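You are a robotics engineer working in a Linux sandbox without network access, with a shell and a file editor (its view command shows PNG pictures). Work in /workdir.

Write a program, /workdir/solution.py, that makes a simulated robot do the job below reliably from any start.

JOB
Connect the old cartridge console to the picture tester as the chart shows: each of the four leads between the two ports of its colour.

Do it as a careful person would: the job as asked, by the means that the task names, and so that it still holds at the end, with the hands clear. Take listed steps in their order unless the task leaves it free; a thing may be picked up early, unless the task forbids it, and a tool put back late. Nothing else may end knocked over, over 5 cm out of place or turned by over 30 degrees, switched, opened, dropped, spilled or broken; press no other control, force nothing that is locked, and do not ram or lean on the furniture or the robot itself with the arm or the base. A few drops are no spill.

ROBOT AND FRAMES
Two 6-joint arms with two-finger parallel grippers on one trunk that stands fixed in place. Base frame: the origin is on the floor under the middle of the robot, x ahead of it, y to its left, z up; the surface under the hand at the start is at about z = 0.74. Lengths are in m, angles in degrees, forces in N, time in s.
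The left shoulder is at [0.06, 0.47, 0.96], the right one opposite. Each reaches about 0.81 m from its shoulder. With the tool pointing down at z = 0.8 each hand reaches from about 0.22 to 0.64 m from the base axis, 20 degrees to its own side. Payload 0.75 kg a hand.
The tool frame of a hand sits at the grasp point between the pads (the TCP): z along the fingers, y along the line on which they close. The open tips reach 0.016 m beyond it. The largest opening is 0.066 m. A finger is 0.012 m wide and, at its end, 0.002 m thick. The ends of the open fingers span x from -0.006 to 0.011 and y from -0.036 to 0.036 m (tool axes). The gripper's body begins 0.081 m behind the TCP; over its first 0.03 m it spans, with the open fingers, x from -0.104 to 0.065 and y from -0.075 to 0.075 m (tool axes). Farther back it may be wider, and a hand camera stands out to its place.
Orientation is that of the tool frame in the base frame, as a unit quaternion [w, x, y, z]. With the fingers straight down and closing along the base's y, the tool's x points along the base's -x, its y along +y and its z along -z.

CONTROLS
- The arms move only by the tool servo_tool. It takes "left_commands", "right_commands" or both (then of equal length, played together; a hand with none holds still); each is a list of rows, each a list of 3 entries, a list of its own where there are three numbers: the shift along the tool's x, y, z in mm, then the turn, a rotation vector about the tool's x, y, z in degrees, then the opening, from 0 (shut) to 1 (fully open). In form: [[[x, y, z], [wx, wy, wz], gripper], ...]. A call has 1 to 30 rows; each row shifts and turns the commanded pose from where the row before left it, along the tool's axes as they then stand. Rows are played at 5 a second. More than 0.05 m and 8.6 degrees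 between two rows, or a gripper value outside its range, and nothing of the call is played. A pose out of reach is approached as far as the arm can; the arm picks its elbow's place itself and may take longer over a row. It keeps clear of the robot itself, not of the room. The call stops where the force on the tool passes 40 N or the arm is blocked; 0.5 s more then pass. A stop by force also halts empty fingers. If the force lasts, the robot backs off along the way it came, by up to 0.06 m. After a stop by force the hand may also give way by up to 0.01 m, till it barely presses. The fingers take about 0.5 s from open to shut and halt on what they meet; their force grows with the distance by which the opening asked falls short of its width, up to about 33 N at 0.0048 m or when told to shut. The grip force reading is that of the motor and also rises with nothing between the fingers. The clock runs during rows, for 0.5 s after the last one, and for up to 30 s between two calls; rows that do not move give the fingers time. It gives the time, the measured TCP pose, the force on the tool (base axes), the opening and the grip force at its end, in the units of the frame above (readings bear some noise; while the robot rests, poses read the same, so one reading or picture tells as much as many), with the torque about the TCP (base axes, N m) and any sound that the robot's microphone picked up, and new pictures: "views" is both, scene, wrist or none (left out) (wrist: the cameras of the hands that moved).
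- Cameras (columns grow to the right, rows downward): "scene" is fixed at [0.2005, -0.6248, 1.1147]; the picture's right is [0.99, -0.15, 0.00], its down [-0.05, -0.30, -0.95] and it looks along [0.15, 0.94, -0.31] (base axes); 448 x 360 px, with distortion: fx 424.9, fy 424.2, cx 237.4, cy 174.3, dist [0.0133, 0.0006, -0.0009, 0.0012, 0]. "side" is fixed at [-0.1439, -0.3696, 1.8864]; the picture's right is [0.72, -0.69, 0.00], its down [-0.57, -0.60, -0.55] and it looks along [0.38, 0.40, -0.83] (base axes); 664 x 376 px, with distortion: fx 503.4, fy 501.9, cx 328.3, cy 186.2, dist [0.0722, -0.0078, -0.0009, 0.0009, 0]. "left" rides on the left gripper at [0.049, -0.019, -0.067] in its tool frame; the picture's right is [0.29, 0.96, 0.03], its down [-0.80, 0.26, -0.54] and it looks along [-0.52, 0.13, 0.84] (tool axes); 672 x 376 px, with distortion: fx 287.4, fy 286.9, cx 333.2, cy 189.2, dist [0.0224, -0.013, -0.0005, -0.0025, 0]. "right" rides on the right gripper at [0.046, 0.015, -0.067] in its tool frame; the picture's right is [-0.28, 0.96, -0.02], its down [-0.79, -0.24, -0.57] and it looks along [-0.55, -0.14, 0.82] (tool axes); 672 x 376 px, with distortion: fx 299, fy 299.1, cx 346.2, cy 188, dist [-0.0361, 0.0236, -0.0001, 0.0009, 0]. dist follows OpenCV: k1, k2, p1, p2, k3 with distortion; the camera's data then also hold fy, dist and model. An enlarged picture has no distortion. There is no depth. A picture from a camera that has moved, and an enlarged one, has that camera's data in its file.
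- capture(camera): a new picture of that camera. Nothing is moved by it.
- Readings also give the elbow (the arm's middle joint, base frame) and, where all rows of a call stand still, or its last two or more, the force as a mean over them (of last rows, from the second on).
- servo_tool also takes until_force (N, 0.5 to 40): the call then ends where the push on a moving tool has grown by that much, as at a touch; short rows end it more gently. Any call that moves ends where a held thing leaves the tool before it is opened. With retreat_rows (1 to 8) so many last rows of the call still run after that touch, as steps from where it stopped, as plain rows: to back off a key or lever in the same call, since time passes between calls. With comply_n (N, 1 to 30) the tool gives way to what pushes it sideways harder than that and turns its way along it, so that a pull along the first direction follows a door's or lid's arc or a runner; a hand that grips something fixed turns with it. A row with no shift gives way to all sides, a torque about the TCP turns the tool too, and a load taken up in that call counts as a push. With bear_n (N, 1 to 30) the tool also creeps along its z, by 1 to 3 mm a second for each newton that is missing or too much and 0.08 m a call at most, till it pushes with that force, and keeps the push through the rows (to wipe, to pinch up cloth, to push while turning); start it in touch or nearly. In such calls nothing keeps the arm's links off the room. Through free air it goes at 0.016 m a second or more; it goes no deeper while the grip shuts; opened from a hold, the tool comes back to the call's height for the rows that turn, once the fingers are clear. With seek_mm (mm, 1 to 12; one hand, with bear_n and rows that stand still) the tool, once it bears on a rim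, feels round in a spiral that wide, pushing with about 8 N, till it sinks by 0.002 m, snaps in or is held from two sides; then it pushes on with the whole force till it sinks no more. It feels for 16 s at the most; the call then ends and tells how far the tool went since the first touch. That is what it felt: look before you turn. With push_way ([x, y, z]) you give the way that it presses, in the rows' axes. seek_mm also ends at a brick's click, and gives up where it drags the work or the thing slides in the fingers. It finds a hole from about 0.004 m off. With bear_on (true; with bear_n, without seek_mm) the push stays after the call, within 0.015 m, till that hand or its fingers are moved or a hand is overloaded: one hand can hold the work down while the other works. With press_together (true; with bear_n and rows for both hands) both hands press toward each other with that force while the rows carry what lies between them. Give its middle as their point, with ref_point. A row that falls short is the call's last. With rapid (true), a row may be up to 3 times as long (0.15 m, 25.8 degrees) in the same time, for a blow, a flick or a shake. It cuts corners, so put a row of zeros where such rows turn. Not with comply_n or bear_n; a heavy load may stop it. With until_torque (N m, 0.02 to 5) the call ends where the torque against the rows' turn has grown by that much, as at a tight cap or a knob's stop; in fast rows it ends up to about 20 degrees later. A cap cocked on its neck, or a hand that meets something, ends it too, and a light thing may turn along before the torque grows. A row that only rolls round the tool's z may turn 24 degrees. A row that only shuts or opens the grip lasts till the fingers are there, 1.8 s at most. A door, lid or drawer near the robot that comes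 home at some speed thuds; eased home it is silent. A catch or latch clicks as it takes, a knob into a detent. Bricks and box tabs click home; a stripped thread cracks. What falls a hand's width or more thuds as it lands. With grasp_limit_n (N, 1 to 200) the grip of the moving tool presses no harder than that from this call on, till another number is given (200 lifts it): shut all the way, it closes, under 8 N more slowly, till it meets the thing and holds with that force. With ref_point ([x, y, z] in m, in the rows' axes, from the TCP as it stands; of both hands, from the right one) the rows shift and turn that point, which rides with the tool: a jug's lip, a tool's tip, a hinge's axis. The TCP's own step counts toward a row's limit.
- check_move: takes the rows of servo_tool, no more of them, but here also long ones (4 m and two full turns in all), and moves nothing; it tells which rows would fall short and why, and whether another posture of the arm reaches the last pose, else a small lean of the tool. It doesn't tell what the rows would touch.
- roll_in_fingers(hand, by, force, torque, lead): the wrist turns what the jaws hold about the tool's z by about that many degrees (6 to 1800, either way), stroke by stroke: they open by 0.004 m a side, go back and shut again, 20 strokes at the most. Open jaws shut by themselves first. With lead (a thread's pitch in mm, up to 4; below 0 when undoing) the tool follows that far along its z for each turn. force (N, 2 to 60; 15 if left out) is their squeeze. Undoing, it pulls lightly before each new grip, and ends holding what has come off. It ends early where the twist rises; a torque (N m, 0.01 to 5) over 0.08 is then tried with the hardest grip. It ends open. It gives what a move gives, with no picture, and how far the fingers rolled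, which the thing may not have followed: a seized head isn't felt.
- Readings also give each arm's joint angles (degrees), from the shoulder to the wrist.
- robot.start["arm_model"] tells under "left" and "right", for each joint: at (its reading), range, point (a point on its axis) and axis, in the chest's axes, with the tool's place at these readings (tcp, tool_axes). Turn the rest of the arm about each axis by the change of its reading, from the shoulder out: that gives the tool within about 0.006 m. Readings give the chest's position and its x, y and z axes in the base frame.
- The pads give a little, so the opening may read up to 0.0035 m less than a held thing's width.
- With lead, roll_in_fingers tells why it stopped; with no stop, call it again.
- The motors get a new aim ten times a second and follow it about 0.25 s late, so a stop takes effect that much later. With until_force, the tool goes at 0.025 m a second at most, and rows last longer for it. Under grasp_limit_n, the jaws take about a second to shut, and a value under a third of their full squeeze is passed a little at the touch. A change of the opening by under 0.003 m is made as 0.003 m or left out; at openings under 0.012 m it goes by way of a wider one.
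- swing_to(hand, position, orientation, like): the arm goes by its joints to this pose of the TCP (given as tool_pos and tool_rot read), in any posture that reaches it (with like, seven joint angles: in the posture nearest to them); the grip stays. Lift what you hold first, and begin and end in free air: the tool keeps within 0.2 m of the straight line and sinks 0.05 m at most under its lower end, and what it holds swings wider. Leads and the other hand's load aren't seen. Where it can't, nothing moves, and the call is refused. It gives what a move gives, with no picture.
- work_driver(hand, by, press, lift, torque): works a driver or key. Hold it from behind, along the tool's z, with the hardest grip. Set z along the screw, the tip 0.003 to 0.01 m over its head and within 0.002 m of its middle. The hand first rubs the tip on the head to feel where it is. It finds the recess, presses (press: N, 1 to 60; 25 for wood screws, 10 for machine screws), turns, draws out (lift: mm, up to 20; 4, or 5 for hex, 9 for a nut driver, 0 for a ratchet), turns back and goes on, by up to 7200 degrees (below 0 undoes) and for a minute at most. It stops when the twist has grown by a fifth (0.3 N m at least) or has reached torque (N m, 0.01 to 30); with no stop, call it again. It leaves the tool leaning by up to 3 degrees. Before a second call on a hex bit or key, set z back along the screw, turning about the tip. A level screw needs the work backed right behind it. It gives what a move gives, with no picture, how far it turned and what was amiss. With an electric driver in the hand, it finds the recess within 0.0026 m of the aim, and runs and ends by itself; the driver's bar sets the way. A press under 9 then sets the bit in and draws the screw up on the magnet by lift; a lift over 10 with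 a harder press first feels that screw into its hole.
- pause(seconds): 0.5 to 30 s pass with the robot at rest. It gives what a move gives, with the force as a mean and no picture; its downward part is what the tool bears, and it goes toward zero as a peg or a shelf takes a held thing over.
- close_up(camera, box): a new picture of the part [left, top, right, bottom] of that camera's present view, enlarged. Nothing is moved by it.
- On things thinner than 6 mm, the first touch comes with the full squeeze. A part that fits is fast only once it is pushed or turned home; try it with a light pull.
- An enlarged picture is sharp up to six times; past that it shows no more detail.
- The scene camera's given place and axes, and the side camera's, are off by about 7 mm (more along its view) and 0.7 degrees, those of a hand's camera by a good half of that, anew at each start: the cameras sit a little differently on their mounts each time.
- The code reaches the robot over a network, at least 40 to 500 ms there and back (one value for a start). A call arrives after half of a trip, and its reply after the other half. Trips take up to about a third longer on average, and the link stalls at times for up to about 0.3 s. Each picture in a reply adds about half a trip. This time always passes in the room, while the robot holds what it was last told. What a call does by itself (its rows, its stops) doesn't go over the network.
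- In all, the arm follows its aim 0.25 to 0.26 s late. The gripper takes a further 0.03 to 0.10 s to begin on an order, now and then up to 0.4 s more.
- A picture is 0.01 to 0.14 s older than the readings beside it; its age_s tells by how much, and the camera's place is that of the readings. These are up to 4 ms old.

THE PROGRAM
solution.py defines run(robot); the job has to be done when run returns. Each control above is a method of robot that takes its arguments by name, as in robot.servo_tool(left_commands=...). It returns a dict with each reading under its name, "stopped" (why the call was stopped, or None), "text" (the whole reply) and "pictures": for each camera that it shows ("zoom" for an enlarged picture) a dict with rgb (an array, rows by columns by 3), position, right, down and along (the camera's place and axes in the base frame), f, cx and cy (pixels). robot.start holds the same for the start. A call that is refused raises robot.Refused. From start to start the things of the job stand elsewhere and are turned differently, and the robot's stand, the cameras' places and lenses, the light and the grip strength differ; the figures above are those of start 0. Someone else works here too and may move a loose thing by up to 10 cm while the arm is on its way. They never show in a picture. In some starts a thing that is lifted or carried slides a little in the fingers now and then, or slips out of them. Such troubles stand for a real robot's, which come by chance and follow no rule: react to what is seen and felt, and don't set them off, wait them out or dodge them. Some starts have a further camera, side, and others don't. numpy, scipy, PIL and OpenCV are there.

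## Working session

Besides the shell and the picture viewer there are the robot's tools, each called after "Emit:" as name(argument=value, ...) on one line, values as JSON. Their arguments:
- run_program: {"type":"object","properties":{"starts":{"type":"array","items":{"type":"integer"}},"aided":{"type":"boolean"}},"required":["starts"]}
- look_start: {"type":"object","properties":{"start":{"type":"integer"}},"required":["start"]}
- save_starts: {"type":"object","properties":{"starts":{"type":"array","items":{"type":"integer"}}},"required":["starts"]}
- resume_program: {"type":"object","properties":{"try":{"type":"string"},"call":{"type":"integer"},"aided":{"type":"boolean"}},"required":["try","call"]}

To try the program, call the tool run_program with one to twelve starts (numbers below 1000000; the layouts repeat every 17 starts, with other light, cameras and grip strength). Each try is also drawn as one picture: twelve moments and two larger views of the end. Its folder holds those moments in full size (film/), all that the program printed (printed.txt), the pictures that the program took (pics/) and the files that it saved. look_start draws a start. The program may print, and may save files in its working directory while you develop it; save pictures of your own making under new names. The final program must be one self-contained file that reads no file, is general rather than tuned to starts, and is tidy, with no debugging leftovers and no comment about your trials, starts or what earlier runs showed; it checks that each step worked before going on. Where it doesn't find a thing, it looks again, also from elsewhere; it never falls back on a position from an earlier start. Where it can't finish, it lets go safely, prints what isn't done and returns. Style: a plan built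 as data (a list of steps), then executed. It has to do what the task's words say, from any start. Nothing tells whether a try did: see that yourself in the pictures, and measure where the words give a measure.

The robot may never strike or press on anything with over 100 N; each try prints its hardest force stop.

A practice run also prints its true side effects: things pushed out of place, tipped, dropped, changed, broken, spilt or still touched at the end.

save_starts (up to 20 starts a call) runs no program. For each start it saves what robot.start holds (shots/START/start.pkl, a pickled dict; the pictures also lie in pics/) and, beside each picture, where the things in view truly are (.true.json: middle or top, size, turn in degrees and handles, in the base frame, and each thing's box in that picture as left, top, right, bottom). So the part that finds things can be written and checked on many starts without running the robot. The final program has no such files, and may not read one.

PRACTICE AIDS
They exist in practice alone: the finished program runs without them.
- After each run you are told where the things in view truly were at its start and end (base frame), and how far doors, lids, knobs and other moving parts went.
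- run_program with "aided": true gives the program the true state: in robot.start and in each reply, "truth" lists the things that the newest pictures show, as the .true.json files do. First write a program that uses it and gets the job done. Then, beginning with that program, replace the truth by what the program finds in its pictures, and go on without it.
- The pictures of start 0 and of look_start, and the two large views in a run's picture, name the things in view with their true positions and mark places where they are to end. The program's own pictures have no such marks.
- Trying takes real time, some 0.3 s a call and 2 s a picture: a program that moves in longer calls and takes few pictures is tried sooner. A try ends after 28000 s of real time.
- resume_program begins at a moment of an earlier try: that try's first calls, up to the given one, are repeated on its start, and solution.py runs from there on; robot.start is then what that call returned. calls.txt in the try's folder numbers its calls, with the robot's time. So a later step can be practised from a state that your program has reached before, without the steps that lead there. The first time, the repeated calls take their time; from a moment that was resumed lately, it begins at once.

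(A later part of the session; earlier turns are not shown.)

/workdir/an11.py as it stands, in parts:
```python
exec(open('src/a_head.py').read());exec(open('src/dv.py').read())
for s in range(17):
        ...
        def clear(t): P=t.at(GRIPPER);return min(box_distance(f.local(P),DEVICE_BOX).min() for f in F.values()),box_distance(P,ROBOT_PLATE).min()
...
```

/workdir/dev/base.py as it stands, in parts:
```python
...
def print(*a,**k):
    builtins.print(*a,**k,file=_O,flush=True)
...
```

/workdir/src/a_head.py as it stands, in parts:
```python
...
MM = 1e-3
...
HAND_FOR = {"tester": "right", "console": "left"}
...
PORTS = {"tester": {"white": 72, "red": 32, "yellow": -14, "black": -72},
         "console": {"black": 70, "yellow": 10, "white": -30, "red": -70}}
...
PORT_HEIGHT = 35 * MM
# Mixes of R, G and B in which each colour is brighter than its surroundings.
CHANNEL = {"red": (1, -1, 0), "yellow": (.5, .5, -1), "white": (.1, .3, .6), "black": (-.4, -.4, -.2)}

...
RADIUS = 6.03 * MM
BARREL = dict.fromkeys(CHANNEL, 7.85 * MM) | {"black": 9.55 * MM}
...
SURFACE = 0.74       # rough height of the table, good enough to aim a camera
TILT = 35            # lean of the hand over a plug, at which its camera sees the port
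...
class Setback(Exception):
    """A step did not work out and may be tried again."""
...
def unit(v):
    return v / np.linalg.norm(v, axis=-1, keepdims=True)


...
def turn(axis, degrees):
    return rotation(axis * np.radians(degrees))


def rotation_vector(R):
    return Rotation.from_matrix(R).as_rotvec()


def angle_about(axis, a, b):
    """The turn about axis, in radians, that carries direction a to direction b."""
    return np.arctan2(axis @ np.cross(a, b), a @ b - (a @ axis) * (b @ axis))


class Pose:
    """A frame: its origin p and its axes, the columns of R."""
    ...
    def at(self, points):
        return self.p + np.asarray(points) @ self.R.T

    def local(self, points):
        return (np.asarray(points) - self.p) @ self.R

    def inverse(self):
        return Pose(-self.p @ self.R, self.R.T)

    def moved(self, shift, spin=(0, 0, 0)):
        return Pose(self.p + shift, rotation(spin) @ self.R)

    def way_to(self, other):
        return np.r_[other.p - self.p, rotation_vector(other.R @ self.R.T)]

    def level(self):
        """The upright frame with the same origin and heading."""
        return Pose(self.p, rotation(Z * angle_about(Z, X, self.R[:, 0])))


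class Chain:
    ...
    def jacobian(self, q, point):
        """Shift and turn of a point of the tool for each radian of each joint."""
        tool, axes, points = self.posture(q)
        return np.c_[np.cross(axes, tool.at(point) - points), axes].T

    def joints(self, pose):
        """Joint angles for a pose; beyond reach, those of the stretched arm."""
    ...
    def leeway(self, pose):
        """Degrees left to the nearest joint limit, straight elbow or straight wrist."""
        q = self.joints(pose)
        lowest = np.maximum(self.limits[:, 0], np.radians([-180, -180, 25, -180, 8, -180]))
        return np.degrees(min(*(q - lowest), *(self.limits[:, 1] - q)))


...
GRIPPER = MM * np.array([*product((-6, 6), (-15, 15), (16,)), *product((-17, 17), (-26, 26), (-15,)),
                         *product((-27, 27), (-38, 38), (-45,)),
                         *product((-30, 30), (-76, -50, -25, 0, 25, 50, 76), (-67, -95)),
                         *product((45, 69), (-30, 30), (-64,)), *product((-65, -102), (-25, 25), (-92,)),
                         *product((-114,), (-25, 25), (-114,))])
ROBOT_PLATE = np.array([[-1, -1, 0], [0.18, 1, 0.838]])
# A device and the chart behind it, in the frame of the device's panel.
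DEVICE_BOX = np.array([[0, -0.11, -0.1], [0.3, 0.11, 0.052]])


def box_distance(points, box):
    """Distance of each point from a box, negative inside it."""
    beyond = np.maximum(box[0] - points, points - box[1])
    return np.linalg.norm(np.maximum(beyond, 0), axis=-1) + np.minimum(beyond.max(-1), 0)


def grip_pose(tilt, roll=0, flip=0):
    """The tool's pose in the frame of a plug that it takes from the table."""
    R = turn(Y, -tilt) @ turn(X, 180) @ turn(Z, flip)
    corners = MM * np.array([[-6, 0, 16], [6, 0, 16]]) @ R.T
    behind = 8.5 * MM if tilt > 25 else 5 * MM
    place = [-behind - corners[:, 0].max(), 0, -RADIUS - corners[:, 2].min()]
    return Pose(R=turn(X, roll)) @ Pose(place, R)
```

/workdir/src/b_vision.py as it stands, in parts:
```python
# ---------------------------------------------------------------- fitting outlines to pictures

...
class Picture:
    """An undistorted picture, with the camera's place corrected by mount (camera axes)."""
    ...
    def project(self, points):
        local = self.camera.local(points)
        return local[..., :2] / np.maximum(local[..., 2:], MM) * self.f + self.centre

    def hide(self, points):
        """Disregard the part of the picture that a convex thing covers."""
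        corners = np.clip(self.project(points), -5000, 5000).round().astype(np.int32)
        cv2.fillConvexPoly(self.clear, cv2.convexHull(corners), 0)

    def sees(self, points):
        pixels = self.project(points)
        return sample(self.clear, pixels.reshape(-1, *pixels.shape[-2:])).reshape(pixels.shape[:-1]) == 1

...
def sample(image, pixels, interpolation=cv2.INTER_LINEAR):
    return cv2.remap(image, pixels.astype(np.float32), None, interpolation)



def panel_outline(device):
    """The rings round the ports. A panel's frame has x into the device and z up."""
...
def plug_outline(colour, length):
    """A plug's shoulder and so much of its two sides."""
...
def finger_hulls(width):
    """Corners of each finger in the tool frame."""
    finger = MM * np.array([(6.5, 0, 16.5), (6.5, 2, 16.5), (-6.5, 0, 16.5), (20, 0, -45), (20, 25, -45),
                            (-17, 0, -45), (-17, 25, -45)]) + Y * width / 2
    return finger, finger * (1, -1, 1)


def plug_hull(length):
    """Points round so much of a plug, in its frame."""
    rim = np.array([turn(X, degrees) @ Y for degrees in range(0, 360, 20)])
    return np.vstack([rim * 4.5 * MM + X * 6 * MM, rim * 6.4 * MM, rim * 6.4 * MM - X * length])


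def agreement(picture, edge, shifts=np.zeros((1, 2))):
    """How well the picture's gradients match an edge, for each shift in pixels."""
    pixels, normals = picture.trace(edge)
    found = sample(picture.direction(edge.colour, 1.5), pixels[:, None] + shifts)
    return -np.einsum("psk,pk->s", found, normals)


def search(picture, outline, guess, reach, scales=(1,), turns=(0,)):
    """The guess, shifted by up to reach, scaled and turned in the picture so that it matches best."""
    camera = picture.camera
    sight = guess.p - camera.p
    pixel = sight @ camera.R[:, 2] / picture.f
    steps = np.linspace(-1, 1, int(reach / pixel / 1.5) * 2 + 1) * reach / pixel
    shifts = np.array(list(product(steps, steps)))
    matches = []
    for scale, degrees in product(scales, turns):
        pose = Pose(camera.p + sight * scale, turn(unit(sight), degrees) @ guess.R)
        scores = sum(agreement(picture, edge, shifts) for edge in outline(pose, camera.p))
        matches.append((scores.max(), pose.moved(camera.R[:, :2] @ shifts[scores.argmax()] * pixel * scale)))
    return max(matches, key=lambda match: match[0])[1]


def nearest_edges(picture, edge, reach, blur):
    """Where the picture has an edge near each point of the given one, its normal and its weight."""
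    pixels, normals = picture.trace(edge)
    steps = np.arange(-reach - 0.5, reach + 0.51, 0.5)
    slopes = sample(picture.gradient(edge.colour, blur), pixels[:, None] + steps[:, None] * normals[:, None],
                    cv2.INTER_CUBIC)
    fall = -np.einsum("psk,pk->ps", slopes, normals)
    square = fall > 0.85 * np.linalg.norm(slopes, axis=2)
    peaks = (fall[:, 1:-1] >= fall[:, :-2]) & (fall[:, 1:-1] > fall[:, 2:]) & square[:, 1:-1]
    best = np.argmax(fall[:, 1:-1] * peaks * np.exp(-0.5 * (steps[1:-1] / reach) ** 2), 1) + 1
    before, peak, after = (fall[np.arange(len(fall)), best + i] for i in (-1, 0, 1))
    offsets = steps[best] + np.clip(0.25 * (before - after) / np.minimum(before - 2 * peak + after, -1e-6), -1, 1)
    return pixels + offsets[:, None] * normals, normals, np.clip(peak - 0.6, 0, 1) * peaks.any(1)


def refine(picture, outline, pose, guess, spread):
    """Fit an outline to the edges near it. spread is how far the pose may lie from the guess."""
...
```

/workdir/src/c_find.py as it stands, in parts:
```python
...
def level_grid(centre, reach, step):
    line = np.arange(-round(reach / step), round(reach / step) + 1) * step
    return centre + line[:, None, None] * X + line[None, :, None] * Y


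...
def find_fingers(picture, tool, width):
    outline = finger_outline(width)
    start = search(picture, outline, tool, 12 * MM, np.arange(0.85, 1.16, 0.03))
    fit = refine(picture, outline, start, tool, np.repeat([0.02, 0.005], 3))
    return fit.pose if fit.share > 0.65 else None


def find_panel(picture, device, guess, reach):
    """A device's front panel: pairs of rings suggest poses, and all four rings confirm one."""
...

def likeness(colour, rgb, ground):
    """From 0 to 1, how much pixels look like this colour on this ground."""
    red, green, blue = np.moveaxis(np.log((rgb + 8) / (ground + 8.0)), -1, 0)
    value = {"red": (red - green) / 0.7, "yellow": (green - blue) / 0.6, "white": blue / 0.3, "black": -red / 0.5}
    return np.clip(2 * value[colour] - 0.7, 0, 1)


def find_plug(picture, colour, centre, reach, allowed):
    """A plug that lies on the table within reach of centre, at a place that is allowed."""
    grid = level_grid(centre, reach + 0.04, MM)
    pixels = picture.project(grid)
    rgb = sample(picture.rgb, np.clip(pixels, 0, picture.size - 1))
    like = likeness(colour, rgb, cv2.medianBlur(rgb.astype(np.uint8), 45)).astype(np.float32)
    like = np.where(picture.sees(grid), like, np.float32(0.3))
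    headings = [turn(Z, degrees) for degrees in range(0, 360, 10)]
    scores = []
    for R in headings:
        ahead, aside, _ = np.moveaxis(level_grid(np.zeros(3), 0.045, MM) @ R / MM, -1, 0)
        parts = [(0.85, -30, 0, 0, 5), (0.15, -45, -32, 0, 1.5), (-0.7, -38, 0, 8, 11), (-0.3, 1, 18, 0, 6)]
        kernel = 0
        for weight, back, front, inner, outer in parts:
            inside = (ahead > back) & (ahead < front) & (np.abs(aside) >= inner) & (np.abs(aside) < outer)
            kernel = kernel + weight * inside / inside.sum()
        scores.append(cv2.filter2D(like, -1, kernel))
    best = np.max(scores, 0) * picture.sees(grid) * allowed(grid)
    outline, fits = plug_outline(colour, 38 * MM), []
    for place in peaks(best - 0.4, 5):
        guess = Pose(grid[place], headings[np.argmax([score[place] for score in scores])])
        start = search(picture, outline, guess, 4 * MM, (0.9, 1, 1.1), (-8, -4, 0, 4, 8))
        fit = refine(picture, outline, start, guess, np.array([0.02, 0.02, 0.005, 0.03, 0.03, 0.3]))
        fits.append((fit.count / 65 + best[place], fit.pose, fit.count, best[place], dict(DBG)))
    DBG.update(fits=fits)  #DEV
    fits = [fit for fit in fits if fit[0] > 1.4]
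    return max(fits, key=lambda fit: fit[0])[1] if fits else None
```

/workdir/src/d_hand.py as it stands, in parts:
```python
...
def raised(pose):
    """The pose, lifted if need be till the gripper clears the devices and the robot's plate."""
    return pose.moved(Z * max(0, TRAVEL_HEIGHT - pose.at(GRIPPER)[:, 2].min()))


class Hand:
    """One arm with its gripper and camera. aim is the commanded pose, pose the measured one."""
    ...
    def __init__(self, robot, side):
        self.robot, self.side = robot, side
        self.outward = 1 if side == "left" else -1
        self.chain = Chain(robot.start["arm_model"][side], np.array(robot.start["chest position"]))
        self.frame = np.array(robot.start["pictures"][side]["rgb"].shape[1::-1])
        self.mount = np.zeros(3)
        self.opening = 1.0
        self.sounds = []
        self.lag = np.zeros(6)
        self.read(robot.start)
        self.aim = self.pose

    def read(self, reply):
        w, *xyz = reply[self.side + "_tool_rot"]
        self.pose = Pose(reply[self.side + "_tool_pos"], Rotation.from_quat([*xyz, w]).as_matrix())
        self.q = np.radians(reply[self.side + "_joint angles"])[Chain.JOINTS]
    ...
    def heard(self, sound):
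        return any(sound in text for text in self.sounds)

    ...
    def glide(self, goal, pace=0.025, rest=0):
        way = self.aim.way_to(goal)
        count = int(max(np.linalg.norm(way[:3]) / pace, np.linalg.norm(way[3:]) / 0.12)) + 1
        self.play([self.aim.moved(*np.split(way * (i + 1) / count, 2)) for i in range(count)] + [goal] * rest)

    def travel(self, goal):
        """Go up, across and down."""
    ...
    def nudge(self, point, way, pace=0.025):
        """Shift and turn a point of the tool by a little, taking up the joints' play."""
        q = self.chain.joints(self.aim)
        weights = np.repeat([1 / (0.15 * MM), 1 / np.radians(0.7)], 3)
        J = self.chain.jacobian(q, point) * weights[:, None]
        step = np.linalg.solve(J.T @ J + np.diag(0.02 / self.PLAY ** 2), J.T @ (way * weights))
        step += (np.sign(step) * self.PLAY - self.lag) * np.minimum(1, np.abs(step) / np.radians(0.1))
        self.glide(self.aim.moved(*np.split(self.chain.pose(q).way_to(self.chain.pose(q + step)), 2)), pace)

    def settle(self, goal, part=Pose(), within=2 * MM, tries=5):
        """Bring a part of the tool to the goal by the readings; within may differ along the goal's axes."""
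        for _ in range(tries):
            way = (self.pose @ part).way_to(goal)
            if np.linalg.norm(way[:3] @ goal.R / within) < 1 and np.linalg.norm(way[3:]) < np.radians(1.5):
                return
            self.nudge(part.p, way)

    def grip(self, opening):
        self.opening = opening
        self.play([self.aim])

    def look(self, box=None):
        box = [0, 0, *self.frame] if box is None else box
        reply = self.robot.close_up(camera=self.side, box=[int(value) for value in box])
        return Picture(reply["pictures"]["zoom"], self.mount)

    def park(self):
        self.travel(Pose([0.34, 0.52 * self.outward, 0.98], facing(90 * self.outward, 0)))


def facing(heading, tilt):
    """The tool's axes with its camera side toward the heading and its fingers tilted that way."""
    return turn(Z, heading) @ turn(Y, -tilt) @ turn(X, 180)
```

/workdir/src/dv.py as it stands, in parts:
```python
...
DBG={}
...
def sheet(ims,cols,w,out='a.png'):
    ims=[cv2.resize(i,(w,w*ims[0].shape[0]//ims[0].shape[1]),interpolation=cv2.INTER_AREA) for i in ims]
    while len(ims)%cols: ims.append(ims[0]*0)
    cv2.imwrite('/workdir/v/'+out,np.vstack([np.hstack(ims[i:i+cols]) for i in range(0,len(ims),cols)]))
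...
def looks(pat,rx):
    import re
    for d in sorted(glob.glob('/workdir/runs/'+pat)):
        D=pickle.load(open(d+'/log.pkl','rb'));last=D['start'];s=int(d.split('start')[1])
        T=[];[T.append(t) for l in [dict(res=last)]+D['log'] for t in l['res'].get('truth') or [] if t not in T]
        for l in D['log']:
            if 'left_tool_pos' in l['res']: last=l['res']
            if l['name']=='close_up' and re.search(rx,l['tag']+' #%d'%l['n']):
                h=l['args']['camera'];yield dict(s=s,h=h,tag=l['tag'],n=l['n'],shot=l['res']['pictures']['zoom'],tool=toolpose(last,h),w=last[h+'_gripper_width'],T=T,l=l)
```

View /workdir/v/a.png

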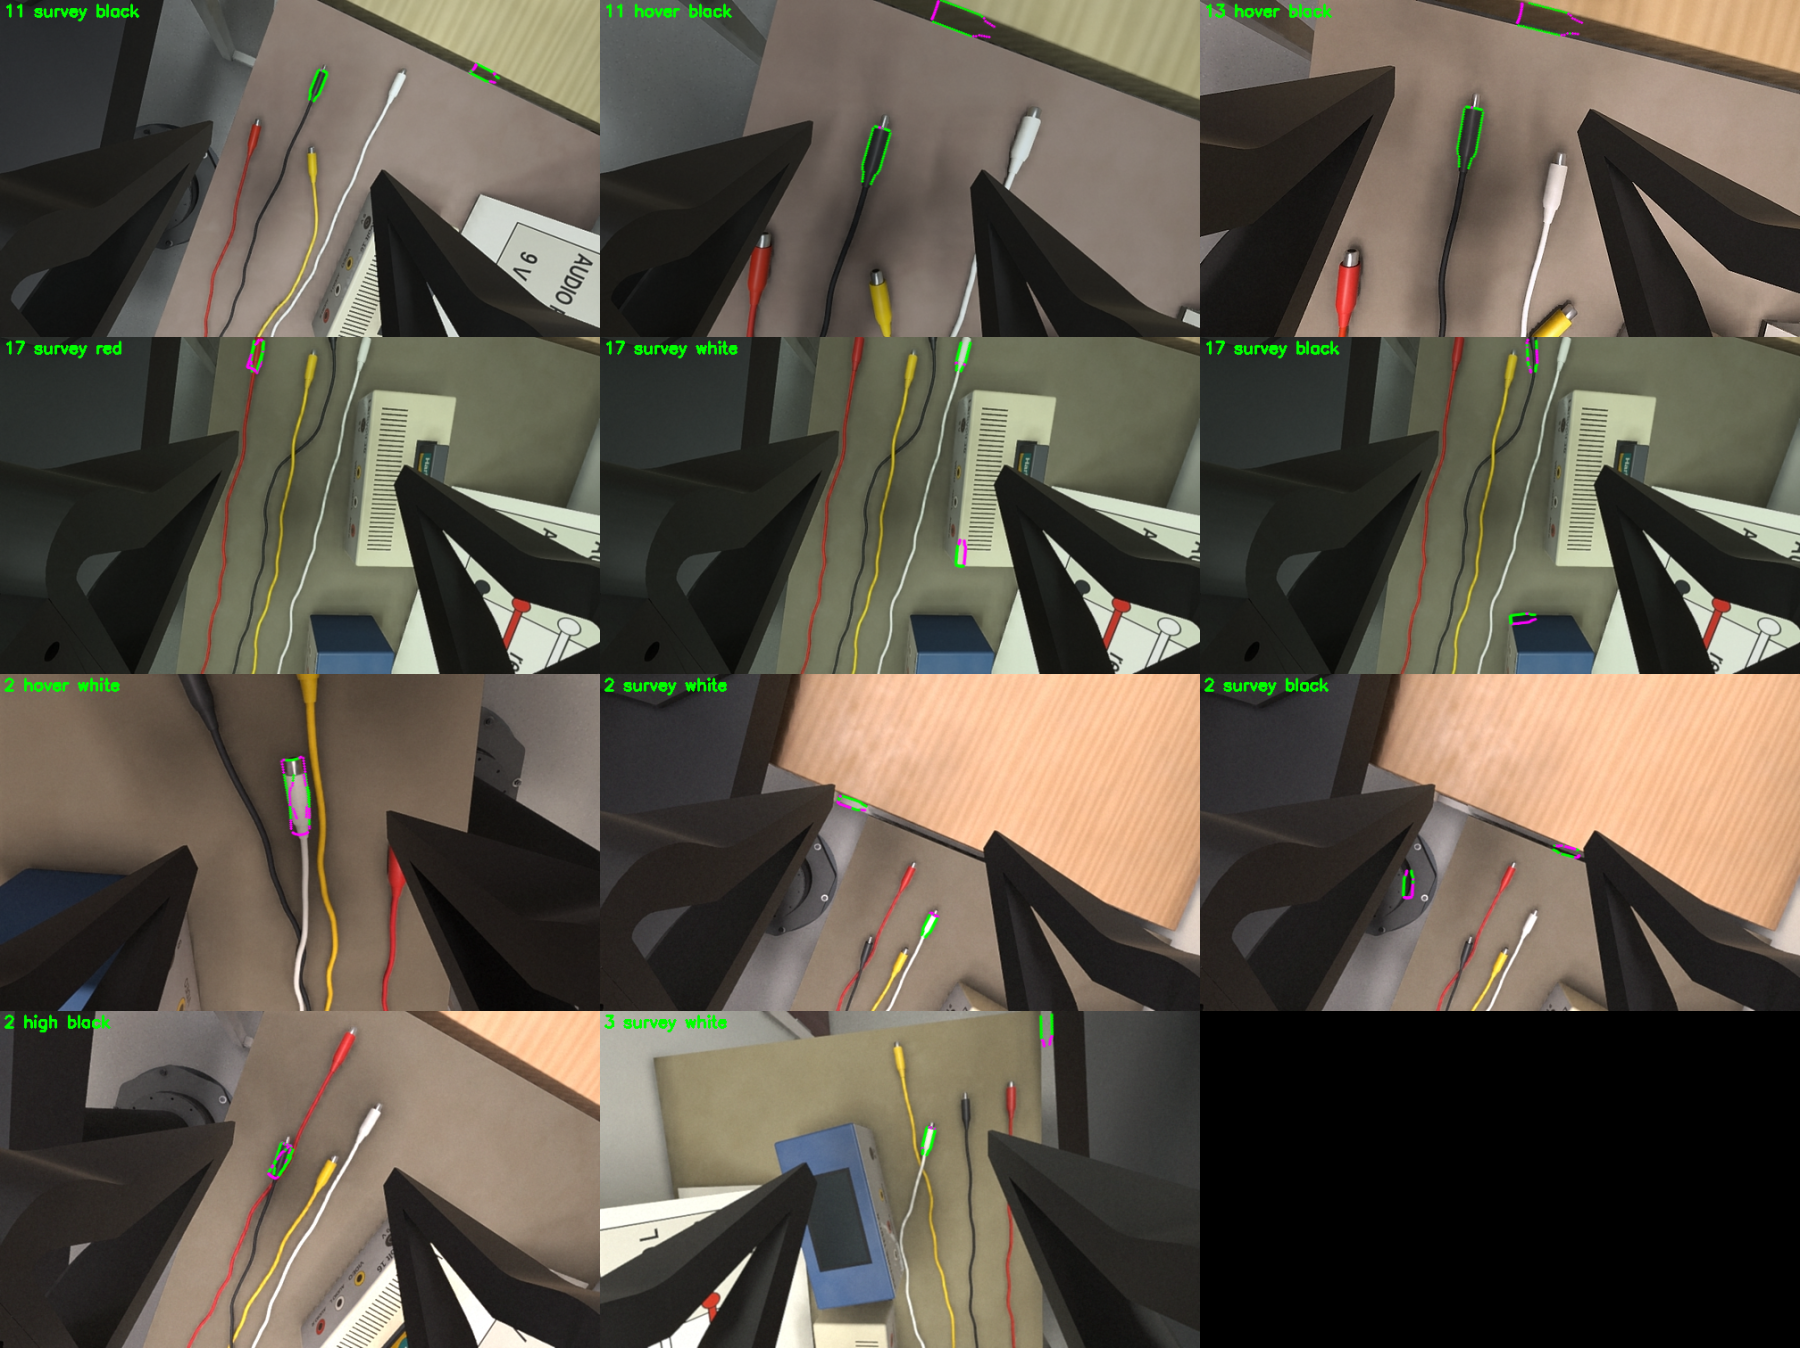

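```bash
cd /workdir && python3 - <<'EOF'
s=open('src/a_head.py').read()
s=s.replace('"black": (-.4, -.4, -.2)','"black": (-.8, -.2, 0)').replace("behind = 8.5 * MM if tilt > 25 else 5 * MM\n    place = [-behind -","place = [-10 * MM -")
open('src/a_head.py','w').write(s)
s=open('src/c_find.py').read()
s=s.replace("[(0.85, -30, 0, 0, 5), (0.15, -45, -32, 0, 1.5), (-0.7, -38, 0, 8, 11), (-0.3, 1, 18, 0, 6)]","[(0.85, -30, 0, 0, 5), (0.15, -45, -32, 0, 1.5),\n                 (-0.5, -30, 0, 8, 11), (-0.3, 1, 18, 0, 6), (-0.3, -45, -36, 4, 8)]").replace("guess, 4 * MM,","guess, 8 * MM,")
s=s.replace('''    pixels = picture.project(grid)
    rgb = sample(picture.rgb, np.clip(pixels, 0, picture.size - 1))
    like = likeness(colour, rgb, cv2.medianBlur(rgb.astype(np.uint8), 45)).astype(np.float32)
    like = np.where(picture.sees(grid), like, np.float32(0.3))
''','''    like = np.where(picture.sees(grid), likeness(colour, *top_view(picture, grid)), 0.3).astype(np.float32)
''')
s=s.replace('''def likeness(''','''def top_view(picture, grid):
    """The colours at the points of a level millimetre grid, and those of the ground round them."""
    rgb = sample(picture.rgb, np.clip(picture.project(grid), 0, picture.size - 1))
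    return rgb, cv2.medianBlur(rgb.astype(np.uint8), 45)


def likeness(''').replace(", allowed):\n    \"\"\"A plug that lies on the table within reach of centre, at a place that is allowed.","):\n    \"\"\"A plug that lies on the table within reach of centre.").replace(" * allowed(grid)","")
s+='''
def bare_places(picture, colour, centre):
    """Poses near centre where a plug would lie on the table clear of the other leads."""
    grid = level_grid(centre, 0.2, MM)
    rgb, ground = top_view(picture, grid)
    tint = np.diff(np.log(ground + 8.0), axis=2)
    off_table = np.abs(tint - np.median(tint[170:230, 170:230], (0, 1))).sum(2) > 0.15
    leads = np.max([likeness(other, rgb, ground) for other in CHANNEL if other != colour], 0) > 0.6
    taken = np.float32(leads | off_table | ~picture.sees(grid))
    for degrees in range(-120, 121, 20):
        R = turn(Z, degrees)
        ahead, aside, _ = np.moveaxis(level_grid(np.zeros(3), 0.045, MM) @ R / MM, -1, 0)
        footprint = (np.abs(ahead + 15) < 26) & (np.abs(aside) < 18)
        clutter = cv2.filter2D(taken, -1, footprint / footprint.sum())
        for place, share in zip(grid[40:-40:8, 40:-40:8].reshape(-1, 3), clutter[40:-40:8, 40:-40:8].ravel()):
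            if share < 0.2:
                yield Pose(place, R), share

'''
open('src/c_find.py','w').write(s)
s=open('src/b_vision.py').read()
s=s.replace('''def agreement(picture, edge, shifts=np.zeros((1, 2))):''','''def agreement(picture, edge, shifts=np.zeros((1, 2)), blur=1.5):''').replace("edge.colour, 1.5), pixels","edge.colour, blur), pixels")
s=s.replace("    steps = np.linspace(-1, 1, int(reach / pixel / 1.5) * 2 + 1) * reach / pixel\n","    blur = max(1.5, round(reach / pixel / 25))\n    steps = np.linspace(-1, 1, int(reach / pixel / blur) * 2 + 1) * reach / pixel\n").replace("agreement(picture, edge, shifts) for","agreement(picture, edge, shifts, blur) for")
open('src/b_vision.py','w').write(s)

s=open('src/d_hand.py').read()
s=s.replace('''        self.frame = np.array(robot.start["pictures"][side]["rgb"].shape[1::-1])
''','').replace('''        self.aim = self.pose

    def read''','''        self.aim = self.pose
        self.view = Picture(robot.start["pictures"][side], self.mount)
        self.view.camera = self.pose.inverse() @ self.view.camera

    def read''')
a=s.index("        self.glide(self.aim.moved(*np.split(self.chain.pose(q)");b=s.index("    def settle")
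s=s[:a]+'''        self.turn_joints(step, pace)

    def press(self, point, force):
        """Press with a point of the tool by so much more force."""
        self.turn_joints(force @ self.chain.jacobian(self.q, point)[:3] / self.STIFFNESS)

    def turn_joints(self, step, pace=0.025):
        q = self.chain.joints(self.aim)
        self.glide(self.aim.moved(*np.split(self.chain.pose(q).way_to(self.chain.pose(q + step)), 2)), pace)

'''+s[b:]
a=s.index("    def look(");b=s.index("    def park")
s=s[:a]+'''    def shoot(self, points=None):
        """A picture, enlarged to show just these points."""
        low, high = np.zeros(2), self.view.size
        if points is not None:
            pixels = self.view.project(self.pose.local(points))
            low = np.clip(pixels.min(0), 0, self.view.size - 64)
            high = np.clip(pixels.max(0), low + 64, self.view.size)
        reply = self.robot.close_up(camera=self.side, box=[int(value) for value in (*low, *high)])
        return Picture(reply["pictures"]["zoom"], self.mount)

    def look(self, points=None):
        picture = self.shoot(points)
        for finger in finger_hulls(self.width):
            picture.hide(self.pose.at(finger))
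        return picture

    def calibrate(self):
        """Tell from the fingertips how the camera sits on its bracket."""
        picture = self.shoot()
        fingers = find_fingers(picture, self.pose, self.width)
        if fingers:
            self.mount = (self.pose.p - fingers.p) @ picture.camera.R
            self.view.camera.p = self.view.camera.at(self.mount)

    def watch(self, point, distance, heading, tilt):
        """Go where the camera has the point between the fingertips, leaning as nearly so as it can."""
        spot = self.view.camera.p + unit(15 * MM * (X + Z) - self.view.camera.p) * distance
        for less, swerve in product((0, 10, 20, 30), (0, 25, -25, 50, -50)):
            pose = raised(Pose(point, facing(heading + swerve, tilt - less)) @ Pose(-spot))
            if self.chain.leeway(pose) > 5:
                return self.travel(pose)
        raise Setback("no place to look from")

'''+s[b:]
open('src/d_hand.py','w').write(s)
EOF
cat > src/e_job.py <<'EOF'
# ---------------------------------------------------------------- the job

class Station:
    """One device, the hand that serves it, and what is known of its four plugs."""

    def __init__(self, robot, device):
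        self.device = device
        self.hand = Hand(robot, HAND_FOR[device])
        self.other = None
        self.panel = None
        self.lying = {}          # colour: where the plug was last seen on the table
        self.seated = set()
        self.held = None         # the held plug in the tool frame

    def port(self, colour):
        return self.panel @ Pose(Y * PORTS[self.device][colour] * MM)

    def lying_height(self):
        return self.panel.p[2] - PORT_HEIGHT + RADIUS

    # ------------------------------------------------------------ looking

    def see_panel(self, guess, reach):
        picture = self.hand.look()
        if self.held:
            picture.hide((self.hand.pose @ self.held).at(plug_hull(0.04)))
        panel = find_panel(picture, self.device, guess, reach)
        note('panel', self, picture, panel)  #DEV
        self.panel = panel or self.panel
        return panel

    def seek_panel(self):
        hand = self.hand
        middle = self.panel.p if self.panel else np.array([0.44, 0.16 * hand.outward, SURFACE + PORT_HEIGHT])
        for ahead, aside in ((0, 0), (0.03, 0.12), (0.03, -0.12), (0.1, 0), (-0.06, 0)):
            guess = Pose(middle + (ahead, aside * hand.outward, 0))
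            hand.watch(guess.p, 0.28, 0, 60)
            if not hand.mount.any() and not self.held:
                hand.calibrate()
            if hand.mount.any() and self.see_panel(guess, 0.17):
                hand.watch(self.panel.p, 0.19, 0, 50)
                if self.see_panel(self.panel, 0.04):
                    return
        raise Setback(f"the {self.device} is not to be seen")

    def look_at_table(self, points=None):
        """A picture in which the devices and the plugs in them are disregarded."""
        picture = self.hand.look(points)
        for station in (self, self.other):
            picture.hide(station.panel.level().at(list(product((0.012, 0.25), (-0.095, 0.095), (-0.03, 0.045)))))
            for colour in station.seated:
                picture.hide(station.port(colour).at(list(product((-0.04, 0), (-0.012, 0.012), (0,)))))
        return picture

    def survey(self, colours):
        """Look for plugs from above, from more places if need be. Gives the last picture."""
        hand, missing = self.hand, set(colours)
        places = [self.lying[colour].p[:2] for colour in colours if colour in self.lying]
        places += [(self.panel.p[0] + ahead, self.panel.p[1] + aside * hand.outward)
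                   for ahead, aside in ((-0.1, 0.15), (-0.1, 0.27), (-0.1, 0), (-0.18, 0.1), (-0.02, 0.2))]
        for place in places:
            centre = np.r_[place, self.lying_height()]
            hand.watch(centre, 0.32, 90 * hand.outward, 22)
            picture = self.look_at_table()
            for colour in sorted(missing):
                plug = find_plug(picture, colour, centre, 0.16)
                note('survey', self, picture, plug, colour)  #DEV
                if plug:
                    self.lying[colour] = plug.level()
                    missing.remove(colour)
            if not missing:
                return picture
        raise Setback(f"no {' or '.join(sorted(missing))} plug is to be seen")

    def see_lying(self, colour, reach):
        plug = self.lying[colour]
        picture = self.look_at_table(plug.at(list(product((-0.04 - reach, reach), (-reach, reach), (0,)))))
        plug = find_plug(picture, colour, plug.p, reach)
        note('lying', self, picture, plug, colour)  #DEV
        if not plug:
            raise Setback("the plug is not where it was")
        self.lying[colour] = plug.level()
        return self.lying[colour]

    def see_held(self, colour, reach):
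        """Measure how the plug sits in the fingers."""
        hand, outline = self.hand, plug_outline(colour, 11 * MM)
        guess = hand.pose @ self.held
        span = (-11 * MM - reach, 9 * MM + reach)
        picture = hand.look(guess.at(list(product(span, span, (0,)))))
        wide = reach > 3 * MM
        start = search(picture, outline, guess, reach, np.arange(0.88, 1.13, 0.04) if wide else (1,),
                       (-6, 0, 6) if wide else (0,))
        fit = refine(picture, outline, start, guess, np.repeat([0.02, 0.15], 3))
        note('held', self, picture, fit, colour)  #DEV
        if fit.share > 0.6 and fit.count > 30:
            self.held = hand.pose.inverse() @ fit.pose
            return True
        return False

    def see_port(self, colour):
        """Measure the panel again from close by."""
        hand, outline = self.hand, panel_outline(self.device)
        port = self.port(colour)
        picture = hand.look(port.at(list(product((-0.015, 0.01), (-0.075, 0.075), (0,)))))
        picture.hide((hand.pose @ self.held).at(plug_hull(0.04)))
        start = search(picture, outline, self.panel, 6 * MM, (0.96, 1, 1.04))
        for other in self.seated:
            picture.hide(start.at(plug_hull(0.04) + Y * PORTS[self.device][other] * MM))
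        fit = refine(picture, outline, start, self.panel, np.array([0.01, 0.01, 0.01, 0.01, 0.01, 0.01]))
        note('port', self, picture, fit, colour)  #DEV
        if fit.share < 0.5 or fit.count < 30:
            raise Setback("the port is not where it was")
        self.panel = fit.pose

    # ------------------------------------------------------------ taking a plug

    def clearance(self, pose):
        """The gripper's distance from the robot, the devices and the plugs in them."""
        points = pose.at(GRIPPER)
        gaps = [box_distance(points, ROBOT_PLATE) + 0.015]
        for station in (self, self.other):
            gaps.append(box_distance(station.panel.level().local(points), DEVICE_BOX))
            gaps += [box_distance(station.port(colour).local(points), PLUG_BOX) for colour in station.seated]
        return np.min(gaps)

    def reachable(self, pose):
        return min(self.hand.chain.leeway(pose), self.hand.chain.leeway(raised(pose))) > 4

    def working_grip(self, plug, margin=0.018):
        """A grip on a lying plug in which it can go straight to its port, if there is room for one."""
        for roll in (0, 8, -8, 14, -14):
            grip = grip_pose(TILT, roll)
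            if self.clearance(plug @ grip) > margin and self.reachable(plug @ grip):
                return grip
        return None

    def any_grip(self, plug):
        """The grip with the most room round it."""
        options = []
        for tilt, roll, flip in product((0, 15, -15, 30, -30), (0, 8, -8, 16, -16, 24, -24, 30, -30), (0, 180)):
            grip = grip_pose(tilt, roll, flip)
            room = min(self.clearance(plug @ grip), 0.02) / MM
            options.append((room - 0.3 * abs(roll) - 0.1 * abs(tilt) - flip / 90, room, grip))
        for _, room, grip in sorted(options, key=lambda option: -option[0]):
            if room > -5 and self.reachable(plug @ grip):
                return grip
        raise Setback("there is no room to grip the plug")

    def take(self, colour, grip):
        hand = self.hand
        hand.travel((self.lying[colour] @ grip).moved(Z * 0.065))
        goal = self.see_lying(colour, 0.04) @ grip
        hand.settle(goal.moved(Z * 0.025), within=4 * MM)
        goal = self.see_lying(colour, 0.015) @ grip
        hand.grip(0.36)
        hand.touch_down(goal)
        note('down', self, goal, grip, colour)  #DEV
        hand.grip(0)
        note('shut', self)  #DEV
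        if not 7.5 * MM < hand.width < 11.5 * MM:
            raise Setback("the fingers did not close on the plug alone")
        self.held = grip.inverse()
        hand.glide(hand.pose.moved(Z * 0.05 - self.lying[colour].R[:, 0] * 0.01))

    def lay_down(self, colour, picture):
        """Put the held plug on a bare part of the table where there is room for a working grip."""
        hand, plug = self.hand, self.lying[colour]
        far = self.other.port(colour) if colour in self.other.seated else self.other.lying.get(colour, self.other.panel)
        slack = max(0.55, np.linalg.norm(plug.p - far.p) - 0.01)

        def cost(option):
            place, clutter = option
            way = plug.way_to(place)
            drag = max(0, np.linalg.norm(place.p - far.p) - slack)
            return 2 * clutter + np.linalg.norm(way[:3]) + 0.05 * abs(way[5]) + 5 * drag

        grip = self.held.inverse()
        for place, clutter in sorted(bare_places(picture, colour, plug.p), key=cost):
            if (self.clearance(place @ grip) > 0.02 and self.working_grip(place, 0.03)
                    and self.reachable(place @ grip)):
                break
        else:
            raise Setback("there is no bare place for the plug")
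        note('lay', self, picture, place, colour, clutter)  #DEV
        hand.travel((place @ grip).moved(Z * 0.03))
        hand.touch_down(place @ grip)
        self.lying[colour] = place
        self.let_go()

    def let_go(self):
        hand = self.hand
        hand.glide(hand.pose)
        hand.grip(max(hand.opening, 0.36))
        self.held = None
        hand.glide(raised(hand.pose))
        hand.grip(1.0)

    def fetch(self, colour):
        """Get the plug into a working grip, moving it to a better place first if need be."""
        for _ in range(3):
            picture = self.survey([colour])
            grip = self.working_grip(self.lying[colour])
            if grip:
                return self.take(colour, grip)
            self.take(colour, self.any_grip(self.lying[colour]))
            self.lay_down(colour, picture)
        raise Setback("the plug does not stay where it can be gripped")

    # ------------------------------------------------------------ plugging it in

    def tip(self, colour):
        return self.held @ Pose(X * BARREL[colour])

    def offset(self, colour):
        """The plug's tip as seen from the mouth of its port."""
        return self.port(colour).local((self.hand.pose @ self.tip(colour)).p)

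    def line_up(self, colour, offset, roll):
        """The pose of the plug's tip at an offset in mm from its port."""
        return self.port(colour) @ Pose(np.multiply(offset, MM), turn(X, roll))

    def approach(self, colour):
        """Bring the plug in front of its port. Gives the roll about the plug that suits the arm."""
        hand = self.hand

        def comfort(roll):
            poses = [self.line_up(colour, offset, roll) @ self.tip(colour).inverse()
                     for offset in ((-30, 0, 80), (-12, 0, 0), (25, 0, 0))]
            room = box_distance(poses[1].at(GRIPPER), ROBOT_PLATE).min() / MM
            return min(20, *map(hand.chain.leeway, poses)) + min(room, 5) - 0.3 * abs(roll)

        for _ in range(2):
            roll = max(range(-20, 21, 5), key=comfort)
            hand.travel(self.line_up(colour, (-30, 0, 80), roll) @ self.tip(colour).inverse())
            if self.see_panel(self.panel, 0.03):
                break
            self.seek_panel()
        else:
            raise Setback("the port is not to be seen")
        if not self.see_held(colour, 9 * MM):
            raise Setback("the plug does not sit right in the fingers")
        note('roll', self, roll, comfort(roll))  #DEV
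        hand.settle(self.line_up(colour, (-12, 0, 4), roll), self.tip(colour), 3 * MM)
        self.see_held(colour, MM)
        self.see_port(colour)
        return roll

    def enter(self, colour, roll):
        """Put the tip into the port, feeling round if it meets the rim. Gives the force before touch."""
        hand = self.hand
        for aside, up in ((0, 0), (0, 2), (0, -2), (0, 0), (0, 4), (0, -4), (2, 0), (-2, 0)):
            for _ in range(3):
                hand.settle(self.line_up(colour, (-3, aside, up), roll), self.tip(colour), MM * np.array([2, 0.6, 0.6]), 8)
                self.see_port(colour)
                if np.linalg.norm(self.offset(colour)[1:] / MM - (aside, up)) < 0.9:
                    break
            tip, axis = self.tip(colour), self.panel.R[:, 0]
            for _ in range(6):
                depth = self.offset(colour)[0] / MM
                if depth > -0.7:
                    break
                hand.nudge(tip.p, (hand.pose @ tip).way_to(self.line_up(colour, (depth + 1.5, aside, up), roll)))
                note('adv', self, colour)  #DEV
            idle = hand.force
            for _ in range(2):
                hand.press(tip.p, axis * 3.5)
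                note('feel', self, colour)  #DEV
            self.see_held(colour, 2 * MM)
            self.see_port(colour)
            if self.offset(colour)[0] > 0.9 * MM:
                return idle
            hand.press(tip.p, axis * -7)
            hand.nudge(tip.p, np.r_[axis * -3 * MM, 0, 0, 0])
        raise Setback("the plug does not find its port")

    def push_home(self, colour, idle):
        hand = self.hand
        tip = self.tip(colour)
        for force in np.arange(7, 30, 1.2):
            if hand.heard("snap"):
                return
            if self.offset(colour)[0] > BARREL[colour] + 4 * MM:
                break
            wanted = self.panel.level().R @ (force, 0, -max(0, force - 12) * 0.6)
            hand.press(tip.p, 0.7 * (wanted - (idle - hand.force)))
            note('push %.0f' % force, self, colour)  #DEV
        self.see_held(colour, 3 * MM)  #DEV
        self.see_port(colour)  #DEV
        raise Setback("the plug does not snap in")

    def connect(self, colour):
        self.fetch(colour)
        roll = self.approach(colour)
        self.hand.sounds.clear()
        self.push_home(colour, self.enter(colour, roll))
        self.see_held(colour, 3 * MM)  #DEV
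        self.see_port(colour)  #DEV
        note('seated', self, colour)  #DEV
        self.let_go()
        self.seated.add(colour)


EOF
cat >> src/a_head.py <<'EOF'
EOF
python3 - <<'EOF'
s=open('/workdir/src/a_head.py').read()
s=s.replace("[0.3, 0.11, 0.052]])\n","[0.3, 0.11, 0.052]])\nPLUG_BOX = np.array([[-0.045, -0.003, -0.1], [0, 0.003, 0.003]])\n")
open('/workdir/src/a_head.py','w').write(s)
EOF
cat > src/spy.py <<'EOF'
import builtins,traceback,time,os
_O=open('out.txt','w');LOG=[];TAG=[''];SPY=[None];os.makedirs('m',exist_ok=True)
def say(*a): builtins.print(*a,file=_O,flush=True)
class Spy:
    def __init__(s,r): s.r=r;s.start=r.start;s.Refused=r.Refused;s.truth=r.start.get('truth');s.n=0;s.t=0;SPY[0]=s
    def __getattr__(s,name):
        def call(**k):
            res=getattr(s.r,name)(**k);s.n+=1;s.t=res.get('t',s.t);s.truth=res.get('truth',s.truth)
            if res.get('heard') or res.get('stopped'): say(f'   #{s.n} EVENT',name,res.get('heard'),res.get('stopped'))
            LOG.append(dict(name=name,args=k,res=res,tag=TAG[0],n=s.n));return res
        return call
    def dump(s): pickle.dump(dict(start=s.start,log=LOG,marks=MARKS),open('log.pkl','wb'))
MARKS=[]
def mm(v,d=1): return '['+' '.join(f'{x*1000:.{d}f}' for x in v)+']'
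def ff(v,d=1): return '['+' '.join(f'{x:.{d}f}' for x in v)+']'
def note(kind,st,*a):
    n=SPY[0].n;h=st.hand;o=[]
    def keep(ds): MARKS.append((n,TAG[0]+' '+kind,[{k:d[k] for k in('xy','good','visible')} for d in ds]))
    def tipinfo(col,panel=None,held=None):
        port=(panel or st.panel)@Pose(Y*PORTS[st.device][col]*MM);t=port.inverse()@h.pose@(held or st.held)@Pose(X*BARREL[col])
        return f'tip{mm(t.p)} ang{ff(np.degrees(t.R[1:,0]))} F{ff(h.force@port.R,0)}'
    if kind=='panel':
        o=[a[1] and mm(a[1].p,0)+ff(np.degrees(rotation_vector(a[1].R))),[(int(f.count),round(float(f.share),2)) for f in DBG['fits']]];keep([])
    elif kind in('survey','lying'):
        fs=sorted(DBG['fits'],key=lambda f:-f[0]);keep([f[4] for f in fs[:1]])
        o=[a[2],a[1] and mm(a[1].p,0)+' %.0f'%np.degrees(angle_about(Z,X,a[1].R[:,0])),[(int(f[2]),round(float(f[3]),2)) for f in fs[:2]]]
    elif kind=='held':
        keep([DBG]);p=h.pose.inverse()@a[1].pose
        o=[mm(p.p),'tilt %.1f yaw %.1f'%(np.degrees(np.arcsin(p.R[2,0])),np.degrees(p.R[1,0])),a[1].count,round(a[1].share,2),tipinfo(a[2],held=p),'f%.0f'%a[0].f]
    elif kind=='port':
        keep([DBG]);o=['d'+mm(st.panel.local(a[1].pose.p)),a[1].count,round(a[1].share,2),tipinfo(a[2],panel=a[1].pose)]
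    elif kind=='down':
        pl=st.lying[a[2]];o=['err'+mm((h.pose.p-a[0].p)@pl.R),'F'+ff(h.force,0),'toolz'+ff(np.degrees(np.arcsin(a[1].R[:2,2])),0),'flip' if a[1].R[0,0]<0 else '','room%.0f'%(st.clearance(a[0])*1000)]
    elif kind=='shut': o=[h.width]
    elif kind=='lay':
        P=a[1].at(np.array([[x,y,0] for x in np.linspace(-.04,.008,12) for y in(-.006,.006)]));keep([dict(xy=a[0].project(P),good=np.ones(24),visible=np.ones(24))])
        o=[mm(a[1].p,0),'%.0f'%np.degrees(angle_about(Z,X,a[1].R[:,0])),round(float(a[3]),3)]
    elif a and isinstance(a[0],str): o=[tipinfo(a[0]),*a[1:]]
    else: o=a
    say(f'  #{n} {kind}',*o)
EOF
cat > dev/f1.py <<'EOF'
def run(robot):
  robot=Spy(robot)
  try:
    S=[Station(robot,d) for d in HAND_FOR];S[0].other,S[1].other=S[1],S[0]
    for s in S: s.hand.park()
    for s in S: TAG[0]=s.device;s.seek_panel();s.hand.park();say('mount',mm(s.hand.mount))
    for s,c in ((S[0],'yellow'),(S[1],'white'),(S[0],'black')):
        TAG[0]=s.device+' '+c;say('==',TAG[0])
        try: s.connect(c)
        except Setback as e: say('SETBACK',e);s.let_go()
        s.hand.park()
  except Exception: say(traceback.format_exc())
  finally: robot.dump()
EOF
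cat > mk.sh <<'EOF'
#!/bin/bash
cd /workdir; cat src/a_head.py src/b_vision.py src/c_find.py src/d_hand.py src/e_job.py src/dv.py src/spy.py $1 > solution.py; python3 -m py_compile solution.py
EOF
chmod +x mk.sh
python3 - <<'EOF'
s=open('/workdir/src/d_hand.py').read()
s=s.replace('''    def grip(self''','''    def touch_down(self, goal):
        """Sink toward the goal and on, till the table is felt."""
        self.settle(goal.moved(Z * 0.016))
        forces = []
        for _ in range(14):
            before = self.pose.p[2]
            way = self.pose.way_to(goal)
            way[2] = -3 * MM
            self.nudge(np.zeros(3), way)
            forces.append(self.force[2])
            say('     sink', mm(self.pose.p - goal.p), ff(self.force, 0))  #DEV
            if before - self.pose.p[2] < 1.2 * MM and forces[-1] > np.median(forces[:3]) + 3:
                return
        raise Setback("the table is not where it should be")

    def grip(self''')
open('/workdir/src/d_hand.py','w').write(s)
EOF
cat > sheet.py <<'EOF'
import sys,pickle,glob,re,cv2,numpy as np
# usage: sheet.py out cols width tagregex runglob...
out,cols,w,rx=sys.argv[1],int(sys.argv[2]),int(sys.argv[3]),sys.argv[4]
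ims=[]
for g in sys.argv[5:]:
  for d in sorted(glob.glob('runs/'+g)):
    D=pickle.load(open(d+'/log.pkl','rb'))
    for l in D['log']:
        ms=[m for m in D.get('marks',[]) if m[0]==l['n']];tag=(ms[0][1] if ms else l['tag'])+' #%d'%l['n']
        if l['name']=='close_up' and re.search(rx,tag):
            im=cv2.cvtColor(l['res']['pictures']['zoom']['rgb'],cv2.COLOR_RGB2BGR)
            for m in ms:
              for k in m[2]:
                for (x,y),gd,v in zip(k['xy'],k['good'],k['visible']):
                    if v: cv2.circle(im,(int(x*16),int(y*16)),14,(0,255,0) if gd else (255,0,255),-1,cv2.LINE_AA,4)
            im=cv2.resize(im,(w,w*378//672),interpolation=cv2.INTER_AREA)
            cv2.putText(im,d.split('start')[1]+' '+tag,(3,12),0,.4,(0,255,0),1);ims.append(im)
print(len(ims));ims=ims[:24]
while len(ims)%cols: ims.append(ims[0]*0)
cv2.imwrite('v/'+out,np.vstack([np.hstack(ims[i:i+cols]) for i in range(0,len(ims),cols)]))
EOF
./mk.sh dev/f1.py; df -h /workdir | tail -1
```

```text
/dev/vda        252G  2.1G   80G   3% /
```

Emit:
run_program(starts=[1], aided=true)

```text
start 1: the program ran to its end; ended at 153 s after 150 calls; force stops 0; side effects: none; picture: runs/020_start1/film.png
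truly, at the start (base frame, m): red lead middle [0.337, 0.176, 0.748]; red plug middle [0.361, 0.457, 0.75], turned -6.0 degrees; red plug middle [0.308, -0.104, 0.75], turned -5.0 degrees; black lead middle [0.334, 0.035, 0.748]; black plug middle [0.38, 0.313, 0.75], turned -19.0 degrees; black plug middle [0.307, -0.247, 0.75], turned -5.0 degrees; yellow lead middle [0.406, 0.172, 0.747]; yellow plug middle [0.426, 0.455, 0.75], turned -4.0 degrees; yellow plug middle [0.387, -0.111, 0.75], turned -4.0 degrees; white lead middle [0.454, 0.149, 0.747]; white plug middle [0.485, 0.431, 0.75], turned -6.0 degrees; white plug middle [0.423, -0.133, 0.75], turned -6.0 degrees; picture tester middle [0.535, -0.07, 0.786], turned -89.0 degrees; old cartridge console middle [0.546, 0.247, 0.791], turned -87.0 degrees
truly, at the end (base frame, m): red lead middle [0.338, 0.176, 0.748]; red plug middle [0.361, 0.457, 0.75], turned -6.0 degrees; red plug middle [0.308, -0.104, 0.75], turned -5.0 degrees; black lead middle [0.35, 0.036, 0.752]; black plug middle [0.377, 0.306, 0.75], turned -16.0 degrees; black plug middle [0.472, -0.144, 0.78], turned 93.0 degrees; yellow lead middle [0.403, 0.14, 0.751]; yellow plug middle [0.426, 0.42, 0.75], turned -6.0 degrees; yellow plug middle [0.47, -0.087, 0.78], turned 93.0 degrees; white lead middle [0.454, 0.149, 0.747]; white plug middle [0.485, 0.431, 0.75], turned -6.0 degrees; white plug middle [0.423, -0.133, 0.75], turned -6.0 degrees; old cartridge console middle [0.546, 0.247, 0.791], turned -87.0 degrees
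truly, parts that move: light switch rocker turns from -7 (shut) to 7 (open) degrees: 7 at the start, 7 to 7 on the way, 7 at the end
```

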